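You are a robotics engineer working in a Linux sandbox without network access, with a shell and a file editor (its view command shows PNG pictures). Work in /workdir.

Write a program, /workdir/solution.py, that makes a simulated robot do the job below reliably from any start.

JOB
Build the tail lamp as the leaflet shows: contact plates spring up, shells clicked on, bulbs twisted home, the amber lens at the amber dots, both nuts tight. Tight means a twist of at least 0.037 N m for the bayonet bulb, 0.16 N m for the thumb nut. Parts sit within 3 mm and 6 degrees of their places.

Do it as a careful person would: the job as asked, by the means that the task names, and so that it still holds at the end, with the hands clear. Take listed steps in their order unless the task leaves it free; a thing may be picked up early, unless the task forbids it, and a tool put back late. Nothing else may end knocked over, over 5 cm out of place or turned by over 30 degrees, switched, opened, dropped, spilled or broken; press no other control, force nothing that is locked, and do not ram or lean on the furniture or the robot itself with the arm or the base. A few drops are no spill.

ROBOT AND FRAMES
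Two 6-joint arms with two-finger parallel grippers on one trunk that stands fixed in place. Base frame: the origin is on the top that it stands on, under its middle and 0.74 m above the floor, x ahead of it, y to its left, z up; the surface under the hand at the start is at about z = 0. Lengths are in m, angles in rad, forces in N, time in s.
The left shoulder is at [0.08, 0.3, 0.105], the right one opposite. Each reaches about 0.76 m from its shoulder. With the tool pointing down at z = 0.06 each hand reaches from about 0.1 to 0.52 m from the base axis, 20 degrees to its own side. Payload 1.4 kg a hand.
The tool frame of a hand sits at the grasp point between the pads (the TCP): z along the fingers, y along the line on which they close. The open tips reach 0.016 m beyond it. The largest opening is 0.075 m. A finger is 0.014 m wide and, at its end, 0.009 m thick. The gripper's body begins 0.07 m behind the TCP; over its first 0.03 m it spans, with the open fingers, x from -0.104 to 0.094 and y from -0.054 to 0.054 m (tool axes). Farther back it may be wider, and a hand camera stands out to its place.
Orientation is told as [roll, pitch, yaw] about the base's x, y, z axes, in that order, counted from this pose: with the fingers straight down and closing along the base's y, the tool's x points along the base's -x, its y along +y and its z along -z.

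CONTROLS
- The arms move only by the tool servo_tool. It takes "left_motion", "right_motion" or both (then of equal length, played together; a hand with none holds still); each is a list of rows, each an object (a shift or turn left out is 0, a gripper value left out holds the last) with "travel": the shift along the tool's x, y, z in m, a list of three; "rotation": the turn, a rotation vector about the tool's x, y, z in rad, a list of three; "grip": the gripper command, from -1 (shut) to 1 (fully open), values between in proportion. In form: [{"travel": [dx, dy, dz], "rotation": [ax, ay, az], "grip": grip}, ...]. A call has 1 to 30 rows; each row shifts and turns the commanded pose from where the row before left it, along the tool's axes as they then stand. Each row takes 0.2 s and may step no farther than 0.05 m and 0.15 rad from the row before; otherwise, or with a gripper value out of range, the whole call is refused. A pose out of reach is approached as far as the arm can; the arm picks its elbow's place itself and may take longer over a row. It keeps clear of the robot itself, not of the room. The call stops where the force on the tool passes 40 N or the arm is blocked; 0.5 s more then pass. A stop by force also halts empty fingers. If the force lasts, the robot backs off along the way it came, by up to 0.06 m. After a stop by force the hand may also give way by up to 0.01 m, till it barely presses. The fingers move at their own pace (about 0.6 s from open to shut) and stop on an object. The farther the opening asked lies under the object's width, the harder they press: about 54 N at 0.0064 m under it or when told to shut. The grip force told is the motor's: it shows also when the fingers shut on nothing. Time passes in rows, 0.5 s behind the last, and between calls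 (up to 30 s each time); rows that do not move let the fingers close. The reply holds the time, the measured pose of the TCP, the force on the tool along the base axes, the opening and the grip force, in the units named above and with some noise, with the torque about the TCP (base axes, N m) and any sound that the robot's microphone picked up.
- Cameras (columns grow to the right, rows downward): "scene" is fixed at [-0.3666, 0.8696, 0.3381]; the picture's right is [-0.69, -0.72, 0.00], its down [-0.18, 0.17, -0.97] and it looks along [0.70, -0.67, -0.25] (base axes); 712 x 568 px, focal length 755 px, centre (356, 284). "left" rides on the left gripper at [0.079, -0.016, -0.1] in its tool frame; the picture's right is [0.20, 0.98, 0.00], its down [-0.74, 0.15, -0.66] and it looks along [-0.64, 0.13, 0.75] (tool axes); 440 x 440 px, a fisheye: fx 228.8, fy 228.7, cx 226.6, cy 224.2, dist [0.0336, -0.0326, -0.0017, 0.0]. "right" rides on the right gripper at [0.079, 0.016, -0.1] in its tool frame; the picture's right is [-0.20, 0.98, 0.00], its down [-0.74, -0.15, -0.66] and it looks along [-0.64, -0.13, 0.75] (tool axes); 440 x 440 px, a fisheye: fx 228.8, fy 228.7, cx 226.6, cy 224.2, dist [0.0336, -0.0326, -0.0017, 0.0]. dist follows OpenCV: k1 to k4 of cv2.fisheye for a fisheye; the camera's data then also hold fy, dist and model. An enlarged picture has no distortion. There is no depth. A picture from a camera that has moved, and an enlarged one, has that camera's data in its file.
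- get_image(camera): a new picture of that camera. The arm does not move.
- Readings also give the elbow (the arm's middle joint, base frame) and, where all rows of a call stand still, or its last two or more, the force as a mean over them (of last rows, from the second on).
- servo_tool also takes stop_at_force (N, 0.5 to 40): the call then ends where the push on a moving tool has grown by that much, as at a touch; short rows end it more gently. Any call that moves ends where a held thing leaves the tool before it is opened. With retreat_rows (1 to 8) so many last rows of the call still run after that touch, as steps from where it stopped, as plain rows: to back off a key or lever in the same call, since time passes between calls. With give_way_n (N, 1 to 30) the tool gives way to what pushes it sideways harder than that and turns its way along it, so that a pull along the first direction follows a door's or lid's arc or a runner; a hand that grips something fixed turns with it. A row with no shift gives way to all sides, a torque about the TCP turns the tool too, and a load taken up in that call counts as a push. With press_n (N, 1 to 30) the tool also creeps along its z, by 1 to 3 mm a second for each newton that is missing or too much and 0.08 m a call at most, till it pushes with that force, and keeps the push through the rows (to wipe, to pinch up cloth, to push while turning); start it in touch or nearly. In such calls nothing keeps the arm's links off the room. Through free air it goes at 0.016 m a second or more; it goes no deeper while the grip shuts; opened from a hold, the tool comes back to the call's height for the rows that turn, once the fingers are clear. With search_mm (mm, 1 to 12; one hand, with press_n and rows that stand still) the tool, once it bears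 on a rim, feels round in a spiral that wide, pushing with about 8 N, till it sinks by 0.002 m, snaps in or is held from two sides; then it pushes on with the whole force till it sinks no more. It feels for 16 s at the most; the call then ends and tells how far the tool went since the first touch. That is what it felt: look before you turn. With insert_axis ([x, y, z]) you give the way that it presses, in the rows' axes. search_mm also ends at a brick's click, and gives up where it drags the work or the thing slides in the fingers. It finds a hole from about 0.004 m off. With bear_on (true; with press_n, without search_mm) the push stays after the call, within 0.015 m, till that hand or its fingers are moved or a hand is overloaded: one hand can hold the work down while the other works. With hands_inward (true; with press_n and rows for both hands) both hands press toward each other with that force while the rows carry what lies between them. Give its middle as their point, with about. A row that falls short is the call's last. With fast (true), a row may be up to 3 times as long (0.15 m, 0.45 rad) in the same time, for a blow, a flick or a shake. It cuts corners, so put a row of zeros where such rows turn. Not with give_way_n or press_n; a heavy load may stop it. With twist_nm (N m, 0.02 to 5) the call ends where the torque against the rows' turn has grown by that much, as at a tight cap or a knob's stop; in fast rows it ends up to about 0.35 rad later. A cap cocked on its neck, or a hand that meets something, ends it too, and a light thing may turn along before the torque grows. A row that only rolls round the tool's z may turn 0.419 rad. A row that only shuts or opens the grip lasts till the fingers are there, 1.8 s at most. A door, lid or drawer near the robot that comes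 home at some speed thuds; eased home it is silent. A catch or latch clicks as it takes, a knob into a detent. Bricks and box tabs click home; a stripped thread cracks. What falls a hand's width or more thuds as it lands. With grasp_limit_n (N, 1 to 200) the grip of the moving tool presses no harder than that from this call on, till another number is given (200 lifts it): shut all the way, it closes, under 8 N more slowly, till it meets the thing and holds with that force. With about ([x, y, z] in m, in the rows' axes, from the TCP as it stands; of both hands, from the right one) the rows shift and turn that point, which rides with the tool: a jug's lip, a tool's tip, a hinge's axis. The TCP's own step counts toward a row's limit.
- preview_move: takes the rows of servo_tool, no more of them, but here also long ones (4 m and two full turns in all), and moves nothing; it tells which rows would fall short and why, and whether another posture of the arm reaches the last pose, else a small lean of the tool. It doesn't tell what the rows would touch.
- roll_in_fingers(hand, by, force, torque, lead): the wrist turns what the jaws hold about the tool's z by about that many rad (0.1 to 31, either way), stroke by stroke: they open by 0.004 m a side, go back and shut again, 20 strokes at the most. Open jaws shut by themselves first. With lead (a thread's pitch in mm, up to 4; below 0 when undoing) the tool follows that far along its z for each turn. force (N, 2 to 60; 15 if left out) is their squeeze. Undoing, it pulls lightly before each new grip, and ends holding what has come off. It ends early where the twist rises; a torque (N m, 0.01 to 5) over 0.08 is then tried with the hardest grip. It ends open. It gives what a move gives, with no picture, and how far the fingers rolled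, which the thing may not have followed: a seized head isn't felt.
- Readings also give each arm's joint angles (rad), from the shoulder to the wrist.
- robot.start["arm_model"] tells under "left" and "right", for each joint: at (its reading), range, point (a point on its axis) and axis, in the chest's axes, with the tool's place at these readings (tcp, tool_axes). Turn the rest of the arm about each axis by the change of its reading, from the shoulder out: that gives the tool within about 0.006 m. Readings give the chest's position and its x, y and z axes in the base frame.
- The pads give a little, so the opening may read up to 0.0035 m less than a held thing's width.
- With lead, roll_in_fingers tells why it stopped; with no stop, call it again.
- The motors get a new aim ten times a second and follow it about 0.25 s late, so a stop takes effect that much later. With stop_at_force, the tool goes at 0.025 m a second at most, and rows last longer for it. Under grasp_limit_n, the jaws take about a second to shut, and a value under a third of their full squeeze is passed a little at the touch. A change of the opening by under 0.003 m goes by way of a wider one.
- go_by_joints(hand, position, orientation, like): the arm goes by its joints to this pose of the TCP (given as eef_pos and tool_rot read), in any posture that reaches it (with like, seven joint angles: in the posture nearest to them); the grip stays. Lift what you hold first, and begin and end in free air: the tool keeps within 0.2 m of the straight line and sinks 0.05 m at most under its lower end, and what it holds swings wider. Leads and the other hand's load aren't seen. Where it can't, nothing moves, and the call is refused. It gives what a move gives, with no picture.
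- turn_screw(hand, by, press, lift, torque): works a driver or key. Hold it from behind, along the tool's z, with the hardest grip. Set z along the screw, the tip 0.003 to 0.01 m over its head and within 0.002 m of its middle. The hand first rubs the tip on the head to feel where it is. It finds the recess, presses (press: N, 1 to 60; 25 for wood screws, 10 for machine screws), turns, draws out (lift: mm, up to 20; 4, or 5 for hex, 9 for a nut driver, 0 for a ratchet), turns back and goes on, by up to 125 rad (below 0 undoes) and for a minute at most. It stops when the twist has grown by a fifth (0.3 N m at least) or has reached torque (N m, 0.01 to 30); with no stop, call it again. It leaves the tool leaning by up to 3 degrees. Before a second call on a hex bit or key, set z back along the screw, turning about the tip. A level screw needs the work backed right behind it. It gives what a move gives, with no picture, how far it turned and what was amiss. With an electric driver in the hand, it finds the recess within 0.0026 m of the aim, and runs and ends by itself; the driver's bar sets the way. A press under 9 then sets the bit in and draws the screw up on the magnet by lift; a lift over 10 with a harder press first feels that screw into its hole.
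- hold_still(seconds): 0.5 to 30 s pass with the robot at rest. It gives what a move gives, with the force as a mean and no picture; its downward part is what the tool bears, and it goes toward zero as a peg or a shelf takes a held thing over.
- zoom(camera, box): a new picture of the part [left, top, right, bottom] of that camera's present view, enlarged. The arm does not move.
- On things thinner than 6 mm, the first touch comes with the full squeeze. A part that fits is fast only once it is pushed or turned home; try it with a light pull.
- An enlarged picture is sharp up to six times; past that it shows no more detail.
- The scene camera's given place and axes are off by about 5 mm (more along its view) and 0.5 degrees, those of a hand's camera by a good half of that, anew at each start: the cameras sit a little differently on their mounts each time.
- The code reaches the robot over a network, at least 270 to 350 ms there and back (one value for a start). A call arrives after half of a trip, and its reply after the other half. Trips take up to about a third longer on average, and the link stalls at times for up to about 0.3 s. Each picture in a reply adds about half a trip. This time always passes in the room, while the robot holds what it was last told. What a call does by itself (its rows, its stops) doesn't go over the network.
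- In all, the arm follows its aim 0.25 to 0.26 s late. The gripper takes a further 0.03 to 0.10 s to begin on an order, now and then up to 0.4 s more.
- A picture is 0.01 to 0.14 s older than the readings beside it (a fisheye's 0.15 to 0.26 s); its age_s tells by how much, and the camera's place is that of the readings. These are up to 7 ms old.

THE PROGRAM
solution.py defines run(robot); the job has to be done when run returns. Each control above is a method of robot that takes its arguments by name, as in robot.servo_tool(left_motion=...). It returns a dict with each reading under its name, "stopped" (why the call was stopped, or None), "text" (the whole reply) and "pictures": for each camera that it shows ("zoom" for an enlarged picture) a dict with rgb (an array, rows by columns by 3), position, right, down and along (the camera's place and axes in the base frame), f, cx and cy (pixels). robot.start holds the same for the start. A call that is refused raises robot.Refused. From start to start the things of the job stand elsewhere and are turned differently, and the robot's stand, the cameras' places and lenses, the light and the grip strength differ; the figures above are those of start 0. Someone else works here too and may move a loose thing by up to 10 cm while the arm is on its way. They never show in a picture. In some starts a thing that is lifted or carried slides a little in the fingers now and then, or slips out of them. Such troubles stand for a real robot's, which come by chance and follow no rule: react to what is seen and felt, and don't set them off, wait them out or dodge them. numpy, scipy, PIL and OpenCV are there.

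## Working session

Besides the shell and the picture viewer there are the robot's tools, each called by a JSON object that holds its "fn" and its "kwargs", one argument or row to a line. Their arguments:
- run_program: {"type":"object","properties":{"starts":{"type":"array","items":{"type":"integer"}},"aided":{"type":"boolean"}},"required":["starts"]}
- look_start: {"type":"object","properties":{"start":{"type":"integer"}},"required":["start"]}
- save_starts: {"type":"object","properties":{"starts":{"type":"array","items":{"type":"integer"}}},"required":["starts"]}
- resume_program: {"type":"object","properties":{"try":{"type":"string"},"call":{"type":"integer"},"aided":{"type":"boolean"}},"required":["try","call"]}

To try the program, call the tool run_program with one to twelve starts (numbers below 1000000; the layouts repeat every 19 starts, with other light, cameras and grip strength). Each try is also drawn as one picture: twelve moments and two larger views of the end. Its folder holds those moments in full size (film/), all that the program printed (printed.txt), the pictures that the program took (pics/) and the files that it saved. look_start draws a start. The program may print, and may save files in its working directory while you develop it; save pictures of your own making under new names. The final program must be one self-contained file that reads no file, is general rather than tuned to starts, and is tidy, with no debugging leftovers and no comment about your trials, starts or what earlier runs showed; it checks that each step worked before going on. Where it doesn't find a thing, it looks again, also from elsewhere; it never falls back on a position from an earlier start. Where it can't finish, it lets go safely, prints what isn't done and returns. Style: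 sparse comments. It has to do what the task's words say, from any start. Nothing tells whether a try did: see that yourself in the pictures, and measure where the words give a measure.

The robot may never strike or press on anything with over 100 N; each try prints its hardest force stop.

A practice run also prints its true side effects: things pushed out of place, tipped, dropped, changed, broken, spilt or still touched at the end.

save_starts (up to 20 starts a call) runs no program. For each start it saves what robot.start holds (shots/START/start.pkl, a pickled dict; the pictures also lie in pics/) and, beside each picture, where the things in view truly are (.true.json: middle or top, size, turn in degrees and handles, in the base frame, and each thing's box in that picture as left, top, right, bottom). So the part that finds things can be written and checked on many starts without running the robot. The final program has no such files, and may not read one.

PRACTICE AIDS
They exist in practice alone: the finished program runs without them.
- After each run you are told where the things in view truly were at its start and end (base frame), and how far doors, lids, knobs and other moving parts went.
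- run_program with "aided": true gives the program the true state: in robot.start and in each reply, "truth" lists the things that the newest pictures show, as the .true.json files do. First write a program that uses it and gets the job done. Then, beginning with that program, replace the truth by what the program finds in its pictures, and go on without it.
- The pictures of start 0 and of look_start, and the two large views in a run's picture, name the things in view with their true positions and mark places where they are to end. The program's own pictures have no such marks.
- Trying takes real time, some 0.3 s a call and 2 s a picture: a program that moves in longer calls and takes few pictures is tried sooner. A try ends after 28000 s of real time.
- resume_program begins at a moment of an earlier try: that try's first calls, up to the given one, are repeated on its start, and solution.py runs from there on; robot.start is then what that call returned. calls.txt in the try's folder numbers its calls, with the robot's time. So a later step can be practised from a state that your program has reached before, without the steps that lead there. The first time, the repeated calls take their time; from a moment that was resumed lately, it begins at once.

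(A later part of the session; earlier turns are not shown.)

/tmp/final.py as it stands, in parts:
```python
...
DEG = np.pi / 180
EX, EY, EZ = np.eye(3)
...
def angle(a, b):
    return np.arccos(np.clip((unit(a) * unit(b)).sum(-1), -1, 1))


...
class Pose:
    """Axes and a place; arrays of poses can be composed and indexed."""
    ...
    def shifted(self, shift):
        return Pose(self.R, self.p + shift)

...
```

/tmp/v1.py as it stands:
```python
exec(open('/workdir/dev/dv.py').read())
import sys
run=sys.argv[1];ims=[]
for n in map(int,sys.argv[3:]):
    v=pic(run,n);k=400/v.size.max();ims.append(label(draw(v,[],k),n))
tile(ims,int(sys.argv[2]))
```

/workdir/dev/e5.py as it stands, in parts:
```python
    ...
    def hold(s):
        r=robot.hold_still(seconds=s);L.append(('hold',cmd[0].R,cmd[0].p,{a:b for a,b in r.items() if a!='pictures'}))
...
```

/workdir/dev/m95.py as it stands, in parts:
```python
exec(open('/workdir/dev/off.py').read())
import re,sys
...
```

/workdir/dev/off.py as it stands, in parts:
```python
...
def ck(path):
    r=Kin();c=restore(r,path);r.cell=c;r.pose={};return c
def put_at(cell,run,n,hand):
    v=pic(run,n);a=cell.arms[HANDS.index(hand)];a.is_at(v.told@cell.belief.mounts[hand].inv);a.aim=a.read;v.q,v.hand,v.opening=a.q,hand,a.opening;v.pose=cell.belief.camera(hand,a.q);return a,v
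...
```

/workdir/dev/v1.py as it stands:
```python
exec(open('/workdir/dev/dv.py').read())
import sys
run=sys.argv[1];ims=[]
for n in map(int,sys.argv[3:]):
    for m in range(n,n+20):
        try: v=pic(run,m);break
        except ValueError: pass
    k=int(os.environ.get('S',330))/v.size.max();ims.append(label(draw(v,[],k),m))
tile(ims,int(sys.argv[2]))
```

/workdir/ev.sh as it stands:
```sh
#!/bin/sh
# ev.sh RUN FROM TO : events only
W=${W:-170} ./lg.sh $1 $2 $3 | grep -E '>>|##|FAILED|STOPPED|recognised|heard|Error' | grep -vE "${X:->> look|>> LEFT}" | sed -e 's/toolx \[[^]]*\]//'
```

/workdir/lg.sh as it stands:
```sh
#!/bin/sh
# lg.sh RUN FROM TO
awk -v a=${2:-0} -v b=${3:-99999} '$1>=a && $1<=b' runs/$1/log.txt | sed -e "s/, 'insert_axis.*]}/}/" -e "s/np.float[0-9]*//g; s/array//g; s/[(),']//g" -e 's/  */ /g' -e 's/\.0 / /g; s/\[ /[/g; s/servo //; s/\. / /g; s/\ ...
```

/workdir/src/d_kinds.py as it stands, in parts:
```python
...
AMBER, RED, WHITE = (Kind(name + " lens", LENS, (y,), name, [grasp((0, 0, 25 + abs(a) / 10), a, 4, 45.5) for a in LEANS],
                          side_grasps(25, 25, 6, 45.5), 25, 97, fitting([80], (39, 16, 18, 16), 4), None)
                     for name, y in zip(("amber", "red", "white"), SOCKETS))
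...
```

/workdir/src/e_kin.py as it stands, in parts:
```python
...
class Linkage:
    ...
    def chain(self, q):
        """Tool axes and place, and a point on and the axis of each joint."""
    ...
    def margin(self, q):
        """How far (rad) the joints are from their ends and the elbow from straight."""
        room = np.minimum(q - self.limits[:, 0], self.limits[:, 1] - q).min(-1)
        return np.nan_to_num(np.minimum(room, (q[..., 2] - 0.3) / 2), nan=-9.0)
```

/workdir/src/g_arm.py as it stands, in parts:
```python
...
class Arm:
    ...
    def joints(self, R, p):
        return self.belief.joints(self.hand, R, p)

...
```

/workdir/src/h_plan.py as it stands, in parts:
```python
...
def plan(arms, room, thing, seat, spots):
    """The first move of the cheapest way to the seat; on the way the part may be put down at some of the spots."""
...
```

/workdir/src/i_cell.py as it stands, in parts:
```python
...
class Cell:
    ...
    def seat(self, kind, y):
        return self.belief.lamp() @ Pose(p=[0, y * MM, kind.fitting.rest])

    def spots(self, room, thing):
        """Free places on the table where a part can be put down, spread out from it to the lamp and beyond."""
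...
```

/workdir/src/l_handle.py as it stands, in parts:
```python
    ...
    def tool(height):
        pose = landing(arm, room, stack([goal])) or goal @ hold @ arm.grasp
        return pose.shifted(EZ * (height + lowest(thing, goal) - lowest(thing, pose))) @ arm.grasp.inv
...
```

{"fn": "run_program", "kwargs": {
  "starts": [85,82,86,81,93,94,84,76,78,88,90,92],
  "aided": false
}}

```text
start 85: the program ran to its end; ended at 1973 s after 750 calls; force stops 0; side effects: none; picture: runs/037_start85/film.png
truly, at the start (base frame, m): bulb contact plate middle [0.129, 0.181, 0.012], turned 23.0 degrees; bulb contact plate middle [0.21, 0.212, 0.007], turned 45.0 degrees; bulb contact plate middle [0.159, 0.018, 0.012], turned 70.0 degrees; amber lens middle [0.392, 0.191, 0.031], turned -174.0 degrees; red lens middle [0.476, 0.328, 0.031], turned -81.0 degrees; white lens middle [0.394, 0.282, 0.031], turned 122.0 degrees; bezel middle [0.465, -0.411, 0.017], turned -75.0 degrees; socket shell middle [0.221, 0.38, 0.017], turned 165.0 degrees; bayonet bulb middle [0.203, -0.287, 0.019], turned -71.0 degrees; socket shell middle [0.273, 0.196, 0.017], turned -151.0 degrees; bayonet bulb middle [0.144, -0.401, 0.019], turned -25.0 degrees; socket shell middle [0.237, 0.083, 0.017], turned 104.0 degrees; bayonet bulb middle [0.33, -0.401, 0.019], turned 166.0 degrees; thumb nut middle [0.263, -0.256, 0.008], turned 92.0 degrees; thumb nut middle [0.354, -0.496, 0.008], turned 30.0 degrees; bezel rest middle [0.465, -0.411, 0.007], turned -75.0 degrees
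truly, at the end (base frame, m): amber lens middle [0.36, -0.034, 0.047], turned 155.0 degrees; red lens middle [0.36, -0.1, 0.047], turned -173.0 degrees; white lens middle [0.359, -0.166, 0.047], turned 90.0 degrees; bezel middle [0.359, -0.101, 0.026], turned 90.0 degrees; thumb nut middle [0.361, 0.024, 0.036], turned -133.0 degrees; thumb nut middle [0.359, -0.226, 0.036], turned 47.0 degrees; bulb block middle [0.26, -0.375, 0.009], turned -90.0 degrees; plate board middle [0.153, 0.1, 0.009], turned -80.0 degrees; bezel rest middle [0.465, -0.411, 0.007], turned -75.0 degrees; taped lens carton middle [0.645, 0.4, 0.065], turned -87.0 degrees
The tail lamp is built.

start 82: the program ran to its end; ended at 1453 s after 576 calls; force stops 0; side effects: none; picture: runs/037_start82/film.png
truly, at the start (base frame, m): bulb contact plate middle [0.122, 0.55, 0.007], turned -87.0 degrees; bulb contact plate middle [0.123, 0.464, 0.007], turned 7.0 degrees; bulb contact plate middle [0.144, 0.397, 0.007], turned 163.0 degrees; amber lens middle [0.424, 0.316, 0.031], turned -81.0 degrees; red lens middle [0.334, 0.694, 0.031], turned 61.0 degrees; white lens middle [0.421, 0.489, 0.031], turned 13.0 degrees; bezel middle [0.41, -0.123, 0.017], turned -77.0 degrees; socket shell middle [0.31, 0.617, 0.017], turned -95.0 degrees; bayonet bulb middle [0.25, 0.076, 0.019], turned 139.0 degrees; socket shell middle [0.338, 0.533, 0.017], turned 96.0 degrees; bayonet bulb middle [0.144, -0.033, 0.019], turned 159.0 degrees; socket shell middle [0.343, 0.427, 0.017], turned -136.0 degrees; bayonet bulb middle [0.099, 0.048, 0.019], turned 17.0 degrees; thumb nut middle [0.284, -0.013, 0.008], turned -36.0 degrees; thumb nut middle [0.278, -0.107, 0.008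], turned 84.0 degrees; bezel rest middle [0.41, -0.123, 0.007], turned -77.0 degrees
truly, at the end (base frame, m): amber lens middle [0.31, 0.266, 0.047], turned -80.0 degrees; red lens middle [0.31, 0.2, 0.047], turned 166.0 degrees; white lens middle [0.31, 0.135, 0.047], turned -93.0 degrees; bezel middle [0.31, 0.2, 0.026], turned -90.0 degrees; thumb nut middle [0.311, 0.325, 0.036], turned 127.0 degrees; thumb nut middle [0.31, 0.075, 0.036], turned 45.0 degrees; plate board middle [0.21, 0.49, 0.009], turned -90.0 degrees; bulb block middle [0.21, -0.075, 0.009], turned -90.0 degrees; bezel rest middle [0.409, -0.123, 0.007], turned -77.0 degrees; tail lamp back middle [0.31, 0.2, 0.022], turned -90.0 degrees; taped shell carton middle [0.605, -0.32, 0.043], turned -95.0 degrees
The tail lamp is built.

start 86: the program ran to its end; ended at 1911 s after 749 calls; force stops 0; side effects: none; picture: runs/037_start86/film.png
truly, at the start (base frame, m): bulb contact plate middle [0.218, 0.486, 0.007], turned -141.0 degrees; bulb contact plate middle [0.193, 0.389, 0.012], turned 158.0 degrees; bulb contact plate middle [0.133, 0.267, 0.017], turned -66.0 degrees; amber lens middle [0.473, 0.27, 0.031], turned 59.0 degrees; red lens middle [0.474, 0.567, 0.031], turned 97.0 degrees; white lens middle [0.575, 0.405, 0.031], turned -66.0 degrees; bezel middle [0.434, -0.237, 0.017], turned -100.0 degrees; socket shell middle [0.243, 0.382, 0.017], turned -98.0 degrees; bayonet bulb middle [0.19, 0.02, 0.019], turned -152.0 degrees; socket shell middle [0.332, 0.463, 0.017], turned 31.0 degrees; bayonet bulb middle [0.189, -0.129, 0.019], turned -172.0 degrees; socket shell middle [0.363, 0.335, 0.017], turned -72.0 degrees; bayonet bulb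 middle [0.303, -0.275, 0.019], turned -149.0 degrees; thumb nut middle [0.235, -0.064, 0.008], turned -119.0 degrees; thumb nut middle [0.312, -0.183, 0.008], turned 19.0 degrees; bezel rest middle [0.434, -0.237, 0.007], turned -100.0 degrees
truly, at the end (base frame, m): amber lens middle [0.36, 0.167, 0.047], turned 43.0 degrees; red lens middle [0.36, 0.101, 0.047], turned 22.0 degrees; white lens middle [0.36, 0.035, 0.047], turned -141.0 degrees; bezel middle [0.36, 0.102, 0.026], turned 89.0 degrees; thumb nut middle [0.361, 0.225, 0.036], turned 36.0 degrees; thumb nut middle [0.359, -0.025, 0.036], turned 9.0 degrees; plate board middle [0.156, 0.334, 0.009], turned -96.0 degrees; bulb block middle [0.26, -0.175, 0.009], turned -90.0 degrees; bezel rest middle [0.435, -0.237, 0.007], turned -100.0 degrees; taped shell carton middle [0.655, -0.42, 0.043], turned -95.0 degrees
The tail lamp is built.

start 81: the program ran to its end; ended at 2001 s after 784 calls; force stops 0; side effects: none; picture: runs/037_start81/film.png
truly, at the start (base frame, m): bulb contact plate middle [0.191, 0.348, 0.025], turned -69.0 degrees; bulb contact plate middle [0.207, 0.41, 0.007], turned -20.0 degrees; bulb contact plate middle [0.246, 0.286, 0.005], turned 160.0 degrees; amber lens middle [0.473, 0.315, 0.031], turned 140.0 degrees; red lens middle [0.598, 0.416, 0.031], turned -177.0 degrees; white lens middle [0.281, 0.415, 0.031], turned -10.0 degrees; bezel middle [0.476, -0.149, 0.017], turned -91.0 degrees; socket shell middle [0.468, 0.465, 0.017], turned 135.0 degrees; bayonet bulb middle [0.074, -0.058, 0.019], turned -13.0 degrees; socket shell middle [0.374, 0.376, 0.017], turned 94.0 degrees; bayonet bulb middle [0.211, -0.055, 0.019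], turned -6.0 degrees; socket shell middle [0.334, 0.309, 0.017], turned 37.0 degrees; bayonet bulb middle [0.182, -0.191, 0.019], turned 66.0 degrees; thumb nut middle [0.257, 0.009, 0.008], turned -126.0 degrees; thumb nut middle [0.404, -0.174, 0.008], turned -163.0 degrees; bezel rest middle [0.476, -0.149, 0.007], turned -91.0 degrees
truly, at the end (base frame, m): amber lens middle [0.36, 0.166, 0.047], turned 95.0 degrees; red lens middle [0.36, 0.1, 0.047], turned 63.0 degrees; white lens middle [0.359, 0.034, 0.047], turned -89.0 degrees; bezel middle [0.361, 0.101, 0.026], turned -91.0 degrees; thumb nut middle [0.361, 0.225, 0.036], turned 31.0 degrees; thumb nut middle [0.359, -0.025, 0.036], turned 157.0 degrees; plate board middle [0.196, 0.3, 0.009], turned -84.0 degrees; bulb block middle [0.26, -0.175, 0.009], turned -90.0 degrees; bezel rest middle [0.476, -0.149, 0.007], turned -91.0 degrees; taped shell carton middle [0.655, -0.42, 0.043], turned -95.0 degrees
The tail lamp is built.

start 93: the program ran to its end; ended at 2044 s after 809 calls; force stops 0; side effects: none; picture: runs/037_start93/film.png
truly, at the start (base frame, m): bulb contact plate middle [0.156, 0.516, 0.007], turned -115.0 degrees; bulb contact plate middle [0.15, 0.454, 0.007], turned -29.0 degrees; bulb contact plate middle [0.172, 0.321, 0.007], turned 140.0 degrees; amber lens middle [0.404, 0.351, 0.031], turned -149.0 degrees; red lens middle [0.463, 0.621, 0.031], turned -110.0 degrees; white lens middle [0.41, 0.456, 0.031], turned 75.0 degrees; bezel middle [0.418, -0.094, 0.017], turned -93.0 degrees; socket shell middle [0.386, 0.548, 0.017], turned 74.0 degrees; bayonet bulb middle [0.248, -0.042, 0.009], turned -44.0 degrees; socket shell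 middle [0.3, 0.485, 0.017], turned 17.0 degrees; bayonet bulb middle [0.067, 0.054, 0.019], turned 155.0 degrees; socket shell middle [0.441, 0.224, 0.017], turned -161.0 degrees; bayonet bulb middle [0.212, -0.234, 0.019], turned -165.0 degrees; thumb nut middle [0.333, -0.06, 0.008], turned 170.0 degrees; thumb nut middle [0.317, -0.192, 0.008], turned 172.0 degrees; plate board middle [0.21, 0.44, 0.009], turned -90.0 degrees
truly, at the end (base frame, m): amber lens middle [0.31, 0.217, 0.047], turned 155.0 degrees; red lens middle [0.31, 0.151, 0.047], turned 158.0 degrees; white lens middle [0.31, 0.085, 0.047], turned -152.0 degrees; bezel middle [0.31, 0.151, 0.026], turned -90.0 degrees; thumb nut middle [0.311, 0.275, 0.036], turned 30.0 degrees; thumb nut middle [0.31, 0.025, 0.036], turned 133.0 degrees; plate board middle [0.21, 0.44, 0.009], turned -90.0 degrees; bulb block middle [0.213, -0.13, 0.009], turned -89.0 degrees; bezel rest middle [0.418, -0.094, 0.007], turned -93.0 degrees; taped shell carton middle [0.605, -0.37, 0.043], turned -95.0 degrees; tail lamp back middle [0.31, 0.15, 0.022], turned -90.0 degrees
The tail lamp is built.

start 94: the program ran to its end; ended at 1804 s after 670 calls; force stops 0; side effects: none; picture: runs/037_start94/film.png
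truly, at the start (base frame, m): bulb contact plate middle [0.314, 0.176, 0.007], turned 18.0 degrees; bulb contact plate middle [0.186, 0.119, 0.007], turned -69.0 degrees; bulb contact plate middle [0.258, -0.098, 0.013], turned -170.0 degrees; amber lens middle [0.464, 0.025, 0.031], turned 69.0 degrees; red lens middle [0.488, 0.193, 0.031], turned 175.0 degrees; white lens middle [0.423, 0.108, 0.031], turned 75.0 degrees; bezel middle [0.485, -0.495, 0.017], turned -90.0 degrees; socket shell middle [0.377, 0.215, 0.017], turned 96.0 degrees; bayonet bulb middle [0.174, -0.341, 0.019], turned -46.0 degrees; socket shell middle [0.333, 0.095, 0.017], turned 78.0 degrees; bayonet bulb middle [0.215, -0.328, 0.019], turned 97.0 degrees; socket shell middle [0.466, -0.063, 0.017], turned 99.0 degrees; bayonet bulb middle [0.126, -0.538, 0.019], turned 84.0 degrees; thumb nut middle [0.354, -0.472, 0.008], turned 17.0 degrees; thumb nut middle [0.407, -0.485, 0.008], turned 20.0 degrees; bulb block middle [0.26, -0.475, 0.009], turned -90.0 degrees
truly, at the end (base frame, m): amber lens middle [0.36, -0.134, 0.047], turned 50.0 degrees; red lens middle [0.36, -0.2, 0.047], turned 116.0 degrees; white lens middle [0.359, -0.266, 0.047], turned 121.0 degrees; bezel middle [0.359, -0.199, 0.026], turned 90.0 degrees; bayonet bulb middle [0.36, -0.266, 0.053], turned -164.0 degrees; thumb nut middle [0.361, -0.075, 0.036], turned 165.0 degrees; thumb nut middle [0.359, -0.325, 0.036], turned 37.0 degrees; bulb block middle [0.26, -0.475, 0.009], turned -90.0 degrees; plate board middle [0.238, -0.005, 0.009], turned -82.0 degrees; tail lamp back middle [0.36, -0.2, 0.022], turned -90.0 degrees; bezel rest middle [0.485, -0.495, 0.007], turned -90.0 degrees; taped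 lens carton middle [0.645, 0.3, 0.065], turned -87.0 degrees
The tail lamp is built.

start 84: the program ran to its end; ended at 2113 s after 849 calls; force stops 0; side effects: none; picture: runs/037_start84/film.png
truly, at the start (base frame, m): bulb contact plate middle [0.253, 0.395, 0.008], turned 66.0 degrees; bulb contact plate middle [0.193, 0.299, 0.007], turned -34.0 degrees; bulb contact plate middle [0.28, 0.182, 0.007], turned 26.0 degrees; amber lens middle [0.437, 0.219, 0.031], turned 136.0 degrees; red lens middle [0.465, 0.417, 0.031], turned -100.0 degrees; white lens middle [0.44, 0.339, 0.031], turned 105.0 degrees; bezel middle [0.486, -0.251, 0.017], turned -88.0 degrees; socket shell middle [0.353, 0.353, 0.017], turned 82.0 degrees; bayonet bulb middle [0.223, -0.144, 0.019], turned -94.0 degrees; bayonet bulb middle [0.339, -0.217, 0.019], turned 16.0 degrees; socket shell middle [0.34, 0.252, 0.017], turned 49.0 degrees; bayonet bulb middle [0.222, -0.447, 0.019], turned -34.0 degrees; thumb nut middle [0.383, -0.331, 0.008], turned -19.0 degrees; thumb nut middle [0.378, -0.265, 0.008], turned -159.0 degrees; bezel rest middle [0.486, -0.251, 0.007], turned -88.0 degrees; bulb block middle [0.26, -0.275, 0.009], turned -90.0 degrees
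truly, at the end (base frame, m): amber lens middle [0.361, 0.066, 0.047], turned -11.0 degrees; red lens middle [0.361, 0.0, 0.047], turned 50.0 degrees; white lens middle [0.361, -0.067, 0.047], turned 66.0 degrees; bezel middle [0.361, 0.0, 0.026], turned 90.0 degrees; thumb nut middle [0.361, -0.126, 0.036], turned -27.0 degrees; thumb nut middle [0.361, 0.124, 0.036], turned 81.0 degrees; bulb block middle [0.26, -0.275, 0.009], turned -90.0 degrees; plate board middle [0.262, 0.292, 0.009], turned -100.0 degrees; bezel rest middle [0.485, -0.251, 0.007], turned -88.0 degrees
The tail lamp is built.

start 76: the program ran to its end; ended at 1817 s after 723 calls; force stops 0; side effects: none; picture: runs/037_start76/film.png
truly, at the start (base frame, m): bulb contact plate middle [0.184, 0.472, 0.007], turned -44.0 degrees; bulb contact plate middle [0.248, 0.349, 0.005], turned -129.0 degrees; bulb contact plate middle [0.294, 0.288, 0.007], turned -5.0 degrees; amber lens middle [0.454, 0.332, 0.031], turned -6.0 degrees; red lens middle [0.483, 0.508, 0.031], turned -117.0 degrees; white lens middle [0.429, 0.416, 0.031], turned 76.0 degrees; bezel middle [0.477, -0.223, 0.017], turned -88.0 degrees; socket shell middle [0.278, 0.412, 0.017], turned 23.0 degrees; bayonet bulb middle [0.167, -0.104, 0.019], turned -55.0 degrees; socket shell middle [0.343, 0.442, 0.017], turned -81.0 degrees; bayonet bulb middle [0.128, -0.18, 0.019], turned -162.0 degrees; socket shell middle [0.476, 0.184, 0.017], turned 81.0 degrees; bayonet bulb middle [0.302, -0.2, 0.019], turned -12.0 degrees; thumb nut middle [0.365, -0.101, 0.008], turned 166.0 degrees; thumb nut middle [0.394, -0.252, 0.008], turned 85.0 degrees; bezel rest middle [0.477, -0.223, 0.007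], turned -88.0 degrees
truly, at the end (base frame, m): amber lens middle [0.36, 0.166, 0.047], turned -49.0 degrees; red lens middle [0.36, 0.1, 0.047], turned 159.0 degrees; white lens middle [0.36, 0.034, 0.047], turned -148.0 degrees; bezel middle [0.36, 0.099, 0.026], turned -90.0 degrees; thumb nut middle [0.361, 0.225, 0.036], turned -171.0 degrees; thumb nut middle [0.359, -0.025, 0.036], turned 63.0 degrees; plate board middle [0.184, 0.359, 0.009], turned -65.0 degrees; bulb block middle [0.26, -0.175, 0.009], turned -90.0 degrees; bezel rest middle [0.477, -0.223, 0.007], turned -88.0 degrees; taped shell carton middle [0.655, -0.42, 0.043], turned -95.0 degrees
The tail lamp is built.

start 78: the program ran to its end; ended at 1768 s after 654 calls; force stops 0; side effects: none; picture: runs/037_start78/film.png
truly, at the start (base frame, m): bulb contact plate middle [0.161, 0.04, 0.007], turned 96.0 degrees; bulb contact plate middle [0.157, -0.033, 0.025], turned -130.0 degrees; bulb contact plate middle [0.25, -0.104, 0.007], turned 55.0 degrees; amber lens middle [0.44, -0.09, 0.031], turned 47.0 degrees; red lens middle [0.444, 0.18, 0.031], turned -174.0 degrees; white lens middle [0.586, 0.008, 0.031], turned -113.0 degrees; bezel middle [0.479, -0.64, 0.017], turned -96.0 degrees; socket shell middle [0.292, -0.035, 0.017], turned 1.0 degrees; bayonet bulb middle [0.186, -0.418, 0.019], turned 14.0 degrees; socket shell middle [0.372, 0.0, 0.017], turned -95.0 degrees; bayonet bulb middle [0.143, -0.504, 0.019], turned -91.0 degrees; socket shell middle [0.24, -0.197, 0.017], turned 46.0 degrees; bayonet bulb middle [0.315, -0.584, 0.019], turned 60.0 degrees; thumb nut middle [0.239, -0.425, 0.008], turned -136.0 degrees; thumb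 nut middle [0.386, -0.603, 0.008], turned -16.0 degrees; bulb block middle [0.26, -0.575, 0.009], turned -90.0 degrees
truly, at the end (base frame, m): amber lens middle [0.36, -0.234, 0.047], turned -32.0 degrees; red lens middle [0.36, -0.3, 0.047], turned 83.0 degrees; white lens middle [0.36, -0.366, 0.047], turned 160.0 degrees; bezel middle [0.359, -0.301, 0.026], turned -90.0 degrees; thumb nut middle [0.36, -0.425, 0.036], turned -77.0 degrees; bulb block middle [0.26, -0.575, 0.009], turned -90.0 degrees; tail lamp back middle [0.36, -0.3, 0.022], turned -90.0 degrees; plate board middle [0.157, -0.033, 0.009], turned -60.0 degrees; bezel rest middle [0.48, -0.64, 0.007], turned -97.0 degrees; taped lens carton middle [0.645, 0.2, 0.065], turned -87.0 degrees
The tail lamp is built.

start 88: the program ran to its end; ended at 2284 s after 978 calls; force stops 1, the hardest at 43 N; side effects: tail back tipped; picture: runs/037_start88/film.png
truly, at the start (base frame, m): bulb contact plate middle [0.31, 0.156, 0.007], turned -74.0 degrees; bulb contact plate middle [0.204, 0.115, 0.007], turned -71.0 degrees; bulb contact plate middle [0.247, -0.059, 0.007], turned 132.0 degrees; amber lens middle [0.478, -0.062, 0.031], turned 63.0 degrees; red lens middle [0.491, 0.249, 0.031], turned 111.0 degrees; white lens middle [0.459, 0.03, 0.031], turned -15.0 degrees; bezel middle [0.493, -0.535, 0.017], turned -90.0 degrees; socket shell middle [0.372, 0.262, 0.017], turned 43.0 degrees; bayonet bulb middle [0.224, -0.294, 0.019], turned -67.0 degrees; socket shell middle [0.372, 0.146, 0.017], turned 67.0 degrees; bayonet bulb middle [0.236, -0.445, 0.024], turned 94.0 degrees; socket shell middle [0.378, 0.035, 0.017], turned 118.0 degrees; bayonet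 bulb middle [0.076, -0.471, 0.019], turned 151.0 degrees; thumb nut middle [0.404, -0.409, 0.008], turned -3.0 degrees; thumb nut middle [0.313, -0.481, 0.008], turned -180.0 degrees; tail lamp back middle [0.36, -0.2, 0.022], turned -90.0 degrees
truly, at the end (base frame, m): amber lens middle [0.365, -0.127, 0.039], turned -46.0 degrees; red lens middle [0.491, 0.249, 0.031], turned 111.0 degrees; white lens middle [0.459, 0.03, 0.031], turned -15.0 degrees; bezel middle [0.493, -0.535, 0.017], turned -90.0 degrees; socket shell middle [0.301, -0.131, 0.026], turned -136.0 degrees; bayonet bulb middle [0.284, -0.13, 0.015], turned 145.0 degrees; socket shell middle [0.297, -0.197, 0.027], turned 98.0 degrees; bayonet bulb middle [0.281, -0.196, 0.016], turned -6.0 degrees; socket shell middle [0.293, -0.263, 0.029], turned -166.0 degrees; bayonet bulb middle [0.277, -0.262, 0.017], turned -106.0 degrees; thumb nut middle [0.404, -0.409, 0.008], turned -3.0 degrees; thumb nut middle [0.313, -0.481, 0.008], turned -180.0 degrees; bulb block middle [0.236, -0.445, 0.009], turned -86.0 degrees; tail lamp back middle [0.306, -0.197, 0.033], turned -93.0 degrees; plate board middle [0.193, -0.026, 0.009], turned -68.0 degrees; bezel rest middle [0.493, -0.535, 0.007], turned -90.0 degrees
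Stopped: the amber lens is not where it was
Not done: 1 x amber lens, 1 x red lens, 1 x white lens, 1 x bezel, 2 x thumb nut

start 90: the program ran to its end; ended at 1650 s after 635 calls; force stops 0; side effects: none; picture: runs/037_start90/film.png
truly, at the start (base frame, m): bulb contact plate middle [0.15, 0.106, 0.007], turned 177.0 degrees; bulb contact plate middle [0.248, 0.078, 0.007], turned -115.0 degrees; bulb contact plate middle [0.224, -0.068, 0.007], turned 79.0 degrees; amber lens middle [0.479, 0.007, 0.031], turned -18.0 degrees; red lens middle [0.474, 0.198, 0.031], turned 90.0 degrees; white lens middle [0.455, 0.121, 0.031], turned -98.0 degrees; bezel middle [0.449, -0.548, 0.017], turned -92.0 degrees; socket shell middle [0.274, 0.205, 0.017], turned 83.0 degrees; bayonet bulb middle [0.217, -0.358, 0.019], turned 172.0 degrees; socket shell middle [0.376, 0.102, 0.017], turned -19.0 degrees; bayonet bulb middle [0.108, -0.447, 0.019], turned -57.0 degrees; socket shell middle [0.405, 0.021, 0.017], turned 90.0 degrees; bayonet bulb middle [0.292, -0.628, 0.019], turned 105.0 degrees; thumb nut middle [0.481, -0.275, 0.008], turned -117.0 degrees; thumb nut middle [0.368, -0.501, 0.008], turned -169.0 degrees; tail lamp back middle [0.36, -0.2, 0.022], turned -90.0 degrees
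truly, at the end (base frame, m): amber lens middle [0.36, -0.134, 0.047], turned -19.0 degrees; red lens middle [0.36, -0.2, 0.047], turned 44.0 degrees; white lens middle [0.359, -0.266, 0.047], turned -55.0 degrees; bezel middle [0.36, -0.199, 0.026], turned 90.0 degrees; thumb nut middle [0.361, -0.075, 0.036], turned 91.0 degrees; thumb nut middle [0.36, -0.325, 0.036], turned -135.0 degrees; bulb block middle [0.26, -0.475, 0.009], turned -90.0 degrees; plate board middle [0.199, 0.094, 0.009], turned -58.0 degrees; bezel rest middle [0.449, -0.548, 0.007], turned -92.0 degrees; tail lamp back middle [0.36, -0.2, 0.022], turned -90.0 degrees; taped lens carton middle [0.645, 0.3, 0.065], turned -87.0 degrees
The tail lamp is built.

start 92: the program ran to its end; ended at 1590 s after 619 calls; force stops 0; side effects: none; picture: runs/037_start92/film.png
truly, at the start (base frame, m): bulb contact plate middle [0.107, 0.52, 0.007], turned -84.0 degrees; bulb contact plate middle [0.151, 0.423, 0.022], turned -13.0 degrees; bulb contact plate middle [0.16, 0.367, 0.007], turned -149.0 degrees; amber lens middle [0.467, 0.261, 0.031], turned -123.0 degrees; red lens middle [0.484, 0.6, 0.031], turned -145.0 degrees; white lens middle [0.473, 0.47, 0.031], turned 122.0 degrees; bezel middle [0.485, -0.095, 0.017], turned -90.0 degrees; socket shell middle [0.329, 0.62, 0.017], turned 49.0 degrees; bayonet bulb middle [0.232, 0.057, 0.019], turned 79.0 degrees; socket shell middle [0.302, 0.492, 0.017], turned 153.0 degrees; bayonet bulb middle [0.195, -0.038, 0.019], turned -159.0 degrees; socket shell middle [0.229, 0.415, 0.017], turned 152.0 degrees; bayonet bulb middle [0.135, -0.048, 0.019], turned -30.0 degrees; thumb nut middle [0.337, -0.006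, 0.008], turned -140.0 degrees; thumb nut middle [0.377, -0.126, 0.008], turned -51.0 degrees; plate board middle [0.119, 0.445, 0.009], turned -52.0 degrees
truly, at the end (base frame, m): amber lens middle [0.36, 0.266, 0.047], turned -94.0 degrees; red lens middle [0.36, 0.2, 0.047], turned 113.0 degrees; white lens middle [0.36, 0.134, 0.047], turned -86.0 degrees; bezel middle [0.359, 0.2, 0.026], turned -90.0 degrees; thumb nut middle [0.361, 0.325, 0.036], turned 39.0 degrees; thumb nut middle [0.359, 0.075, 0.036], turned 100.0 degrees; plate board middle [0.119, 0.445, 0.009], turned -52.0 degrees; bulb block middle [0.26, -0.075, 0.009], turned -90.0 degrees; bezel rest middle [0.486, -0.095, 0.007], turned -90.0 degrees; tail lamp back middle [0.36, 0.2, 0.022], turned -90.0 degrees; taped shell carton middle [0.655, -0.32, 0.043], turned -95.0 degrees
The tail lamp is built.
```

```bash
cd /workdir; ./ev.sh 037_start88 290 620 | grep -v "stroke\|recognised" | cut -c1-160 | head -90
```

```text
291 >> tight True
293 ## examine bulb [222.9 -453.2 18.3] 0.75
299 ## take bulb [220.3 -452.5 22.5] tilt 0 right cost 1.3 lean 0 final 195
319 >> pressed bulb 0 r est [1.4 0.8 44.6] tilt 0 true
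322 >> entered bulb 0 r est [-0.8 0.2 36.3] tilt 1 true
324 >> turned bulb 0 r est [1.5 -0.3 34.6] tilt 0 true
328 >> turned bulb 0 r est [0.5 1.1 36 ] tilt 0 true
330 >> tight True
332 ## examine bulb [62 -473.2 18.3] 0.75
336 ## take bulb [61.3 -476.4 18.3] tilt 0 right cost 1.5 lean 0 final 195
355 >> pressed bulb -66 r est [0.6 0.1 45.6] tilt 0 true
358 >> entered bulb -66 r est [0.3 -3.8 34.4] tilt 13 true
360 >> turned bulb -66 r est [1.4 -1.3 34.4] tilt 0 true
364 >> turned bulb -66 r est [-0.5 -0.6 34.4] tilt 0 true
368 >> turned bulb -66 r est [0.7 -0 33.7] tilt 0 true
370 >> tight True
372 ## examine amber lens [473.9 -78.8 30.6] 0.78
376 ## take amber lens [481.5 -77.7 30.6] tilt 0 left cost 3 lean 43 final 0
397 FAILED in settle the left hand did not get where it was sent
397 ## recover
404 ## examine amber lens [250 -149.8 35.9] 1.00
409 ## take amber lens [245.9 -142.8 30.6] tilt 0 right cost 0.8 lean 0 final 0
421 FAILED in take the fingers missed the amber lens
421 ## recover
423 ## examine amber lens [244.6 -142.6 31.1] 1.00
427 ## take amber lens [242.1 -143.3 30.6] tilt 0 right cost 0.8 lean 0 final 0
434 FAILED in take the right hand did not get where it was sent
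434 ## recover
436 ## examine amber lens [241.6 -143.4 31.9] 1.00
439 ## take amber lens [241.6 -142.2 30.6] tilt 0 right cost 0.9 lean 0 final 0
458 >> pressed amber_lens 66 r est [6.8 1.3 16 ] tilt 2 true
458 >> entered amber_lens 66 r est [6.8 1.3 16 ] tilt 2 true
462 >> sits False [2.8 3 -1.7 -0.2 1.1 0.3]
462 ## take amber lens [363 -141.9 44.9] tilt 1 right cost 1 lean 10 final 0
467 FAILED in take the amber lens is not where it was
467 ## recover
469 ## examine amber lens [361.2 -140.2 44.5] 1.00
477 ## survey
527 ## survey
577 ## survey
```

View /workdir/runs/037_start88/film.png

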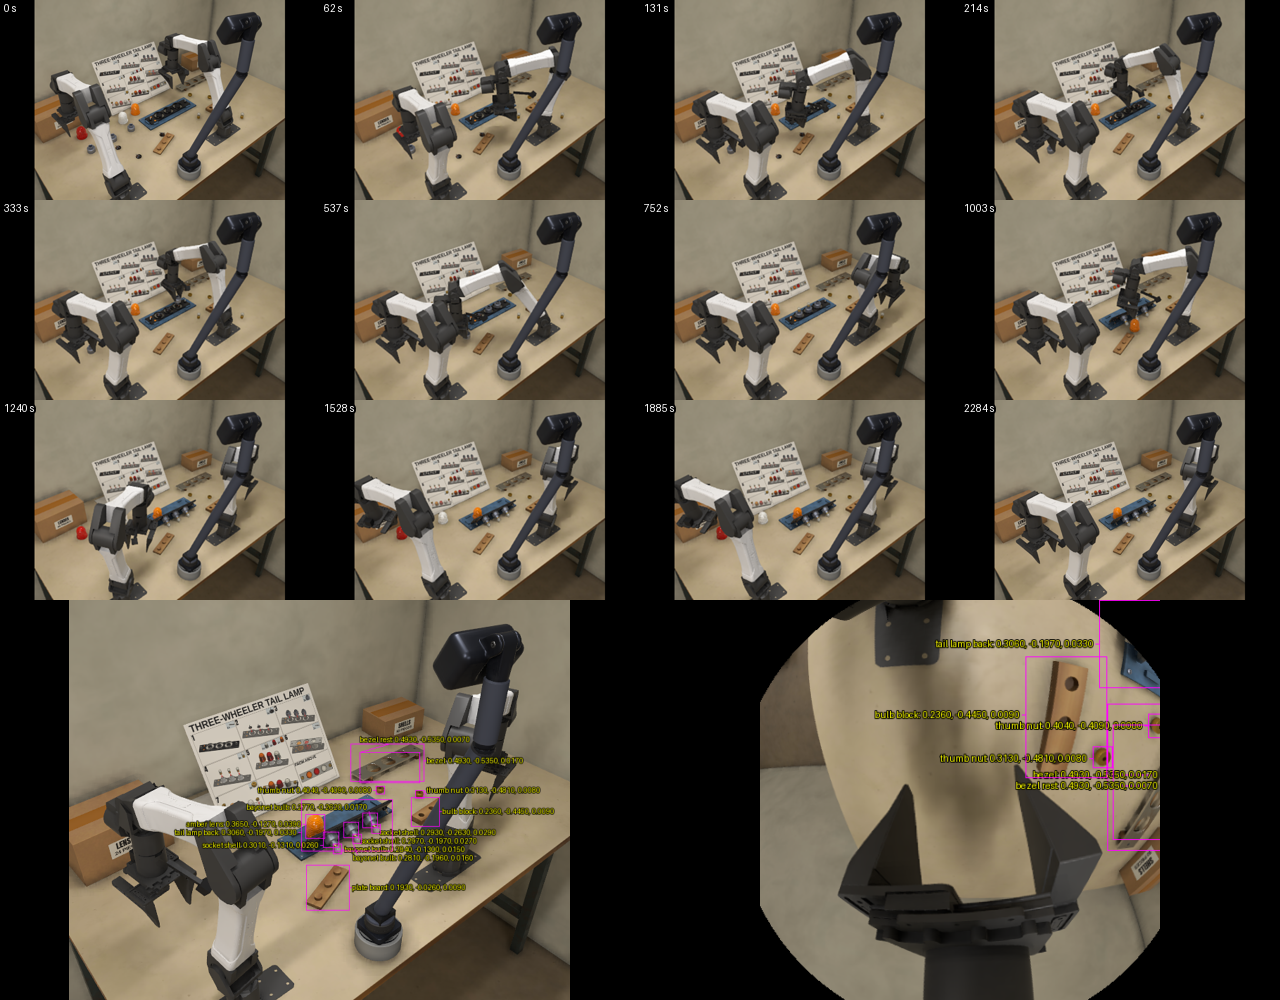

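```bash
cd /workdir && ./lg.sh 037_start88 370 404 | grep -v "sync" | awk '{k=$1 $2 $3; if(!($2=="fit" && k==last))print; last=k}' | cut -c1-200; S=330 python3 dev/v1.py 037_start88 4 374 379 386 389 392 399 406 411
```

```text
370 >> tight True
371 r 1 t828 [354.7 -275.5 69.8] F [0 0 0] Tz-0.01 w31.2 
372 r 6 t830 [355.1 -274.1 98.6] F [2 -1 -1] Tz0.02 w31.2 
372 >> LEFT bulb -66 r est [0.3 3 62.6] tilt 0 true
372 == checkpoint bulb-66 cpu 154
372 ## examine amber lens [473.9 -78.8 30.6] 0.78
373 r 11 t834 [447.5 -76 107.7] F [-1 0 3] Tz0.03 w31.2 
374 r 1 t835 [448.2 -76.1 107.4] F [-5 -4 -2] Tz0.06 w74.9 
376 fit lens 0.76 105 [481.5 -77.7 -1.1] d [7.4 7.2 -1.1 -0.1 0.3 -0 ]
376 recognised amber lens 0.76 [481.5 -77.7 -1.1] 0
376 ## take amber lens [481.5 -77.7 30.6] tilt 0 left cost 3 lean 43 final 0
377 r 30 t850 [111.2 -471.6 129.4] F [1 -3 1] Tz0.05 w74.9 
378 l 1 t851 [254.3 326.4 135.1] F [0 0 0] Tz0.01 w67.9 
379 l 17 t856 [482.6 -75.9 89.7] F [4 -6 1] Tz0.01 w67.9 
380 fit lens 0.69 100 [484.8 -70.9 3.2] d [3.3 6.8 3.2 0.4 0.1 0 ]
381 l 5 t859 [483.7 -70.1 69.8] F [7 -9 2] Tz0.04 w67.9 
382 fit lens 0.56 79 [483.9 -71.8 4.5] d [-0.9 -0.8 1.4 0 -0.1 0 ]
383 l 9 t863 [481.6 -72.5 38.7] F [2 -1 2] Tz-0.05 w67.9 
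384 l 3 t864 [482.3 -71.4 37.8] F [2 -3 2] Tz-0.11 w67.9 
385 l 1 t866 [482.3 -70.2 35.7] F [0 0 0] Tz-0.07 w44.4 {grasp_limit_n: 25} 
386 l 6 t869 [483.8 -71.2 59.3] F [-2 3 -4] Tz0.03 w44.4 
387 fit lens 0.63 68 [484.9 -70.5 27.7] d [-1.6 0.4 1.2 0.2 0.5 -0 ]
388 l 14 t877 [375.2 -135 111.9] F [8 0 4] Tz0.00 w44.4 
389 fit Lamp 0.74 170 [356.9 -212.1 5.4] d [-0.2 -1.2 5.4 -0.1 0.4 -0.2]
390 fit lens 0.78 83 [378.4 -135.2 80.9] d [0.3 -0.4 0 -0.4 -0.4 -0 ]
390 >> look amber_lens 66 l est [18.4 10.5 80.9] tilt 5 true
391 l 4 t881 [373.8 -142.8 113.6] F [3 4 4] Tz-0.02 w44.4 
392 l 12 t884 [382.7 -151.1 90.8] F [6 1 8] Tz-0.10 w44.4 
393 fit Lamp 0.73 151 [356.9 -212.2 4.7] d [-0.2 -1.2 4.7 0 0.5 -0 ]
394 fit lens 0.60 64 [386.3 -153.1 59.8] d [-0.4 0.7 0 1 0.6 0.1]
394 >> look amber_lens 66 l est [27 -7.1 59.8] tilt 5 true
395 l 14 t894 [387.7 -151.7 87 ] F [7 -1 6] Tz-0.05 w44.4 
396 l 15 t898 [387.4 -151.6 87.4] F [2 5 3] Tz0.06 w44.4 
397 l 15 t902 [386.1 -149.3 88.8] F [4 0 5] Tz0.08 w44.4 
397 FAILED in settle the left hand did not get where it was sent
397 ## recover
398 l 12 t906 [246.9 -143.4 46 ] F [0 0 3] Tz0.00 w44.4 
399 fit lens 0.75 79 [247.3 -142.6 14.7] d [-0.4 0.6 0 0.3 0.3 0 ]
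400 l 5 t909 [248.6 -147.9 35.8] F [0 -1 4] Tz-0.04 w44.4 
401 l 20 t914 [249.1 -149.2 35.7] F [-1 3 5] Tz-0.03 w44.4 {press_n: 3} 
403 l 1 t916 [249.1 -149.1 36.1] F [1 0 2] Tz0.00 w58.6 
404 l 10 t919 [246.5 -147.9 93.9] F [0 1 -4] Tz0.06 w58.6 
404 ## examine amber lens [250 -149.8 35.9] 1.00
```

View /tmp/a.png

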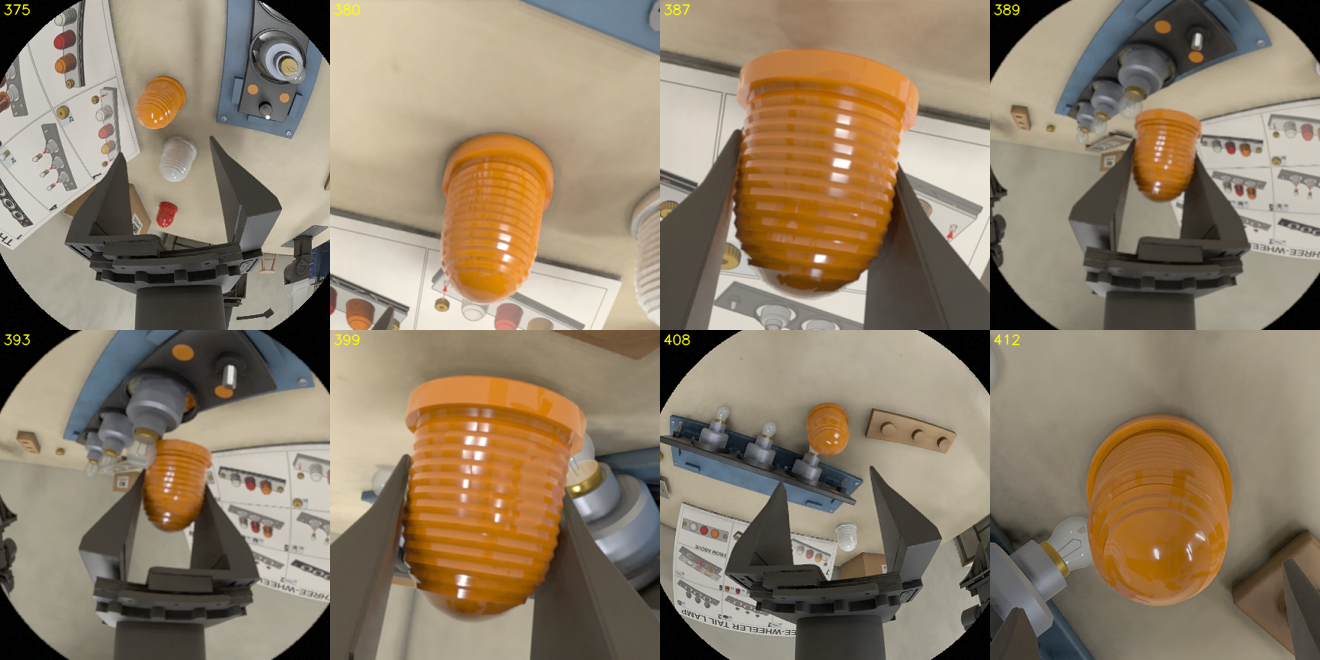

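```bash
cd /workdir && cat > dev/m96.py <<'E'
exec(open('/workdir/dev/off.py').read())
run='037_start88';c=ck(run+'/ck_bulb-66.pkl');a=c.arms[0]
print(np.degrees(a.link.limits).T)
for n in (380,382,387,389,393,399):
    a,v=put_at(c,run,n,'left');R,tip,pts,ax=a.link.chain(a.q)
    print(n,np.degrees(a.q),a.tool.p*1000,'z',a.tool.z,'elbow',pts[2]*1000,'wrist',pts[3]*1000,pts[4]*1000)
t=[t for t in c.things if t.kind is AMBER][0];t.pose=Pose(p=[.4839,-.0718,0]);t.sure=True
room=c.room(t);m=plan(c.arms,room,t,c.seat(AMBER,66),c.spots(room,t));print(m.cost,m.arm.hand,angle(m.hold.z,-EZ)/DEG,m.final)
for h in (0,.03,.064):
    T=(m.goal@m.hold).shifted(EZ*h);q=m.arm.joints(T.R,T.p);print(h,np.degrees(q),T.p*1000,T.z,m.arm.link.margin(q)/DEG)
E
python3 dev/m96.py; grep -E "^(388|391|392|395) " runs/037_start88/log.txt | cut -c1-400
```

```text
[[-143.24  -88.    -11.78  -74.23  -88.   -118.  ]
 [ 143.24  118.    161.22  101.77   88.    118.  ]]
380 [-46.14  48.08  37.97  63.84  30.14 -37.14] [483.1  -76.25  89.72] z [ 0.68 -0.   -0.73] elbow [209.87 143.85 281.4 ] wrist [384.26 -37.61 298.8 ] [409.99 -64.39 234.77]
382 [-45.76  46.74  44.9   58.39  30.36 -36.77] [483.52 -70.06  69.66] z [ 0.68  0.01 -0.73] elbow [207.99 147.82 285.93] wrist [383.91 -32.84 278.7 ] [409.7  -59.34 214.57]
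387 [-45.97  46.74  47.57  55.48  30.88 -37.08] [483.46 -71.07  58.76] z [ 0.69  0.01 -0.72] elbow [207.45 147.28 285.92] wrist [382.3  -33.57 266.95] [408.19 -60.35 202.98]
389 [-52.88  29.35  66.41  42.72  -0.48   8.29] [ 375.16 -134.37  111.55] z [ 0.4  -0.57 -0.72] elbow [150.06 180.77 335.13] wrist [301.53 -19.36 309.81] [331.14 -58.49 254.38]
393 [-52.52  30.67  71.87  31.25  -2.66   7.7 ] [ 382.67 -150.51   90.41] z [ 0.4  -0.63 -0.66] elbow [154.03 177.14 332.07] wrist [303.87 -18.27 277.3 ] [336.39 -60.67 226.07]
399 [-66.98  21.46  93.01  25.13   5.69  -4.49] [ 246.76 -142.82   45.63] z [ 0.34 -0.59 -0.73] elbow [105.48 192.6  350.72] wrist [195.27 -18.74 246.25] [214.03 -62.9  189.89]
4.046817395347868 right 37.000000000152085 True
0 [ 36.4   -2.19 115.15  33.99 -20.54  28.07] [ 357.2  -144.9    47.89] [ 0.6  -0.02 -0.8 ] 46.09869191159931
0.03 [ 36.4   -4.51 110.1   41.34 -20.54  28.07] [ 357.2  -144.9    77.89] [ 0.6  -0.02 -0.8 ] 46.453903977358614
0.064 [ 36.4   -6.05 103.6   49.36 -20.54  28.07] [ 357.2  -144.9   111.89] [ 0.6  -0.02 -0.8 ] 43.20519387652331
388   l 14 t877 [ 375.2 -135.   111.9] F [8 0 4] Tz0.00 w44.4   
391   l 4 t881 [ 373.8 -142.8  113.6] F [3 4 4] Tz-0.02 w44.4   
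392   l 12 t884 [ 382.7 -151.1   90.8] F [6 1 8] Tz-0.10 w44.4   
395   l 14 t894 [ 387.7 -151.7   87. ] F [ 7 -1  6] Tz-0.05 w44.4   
```

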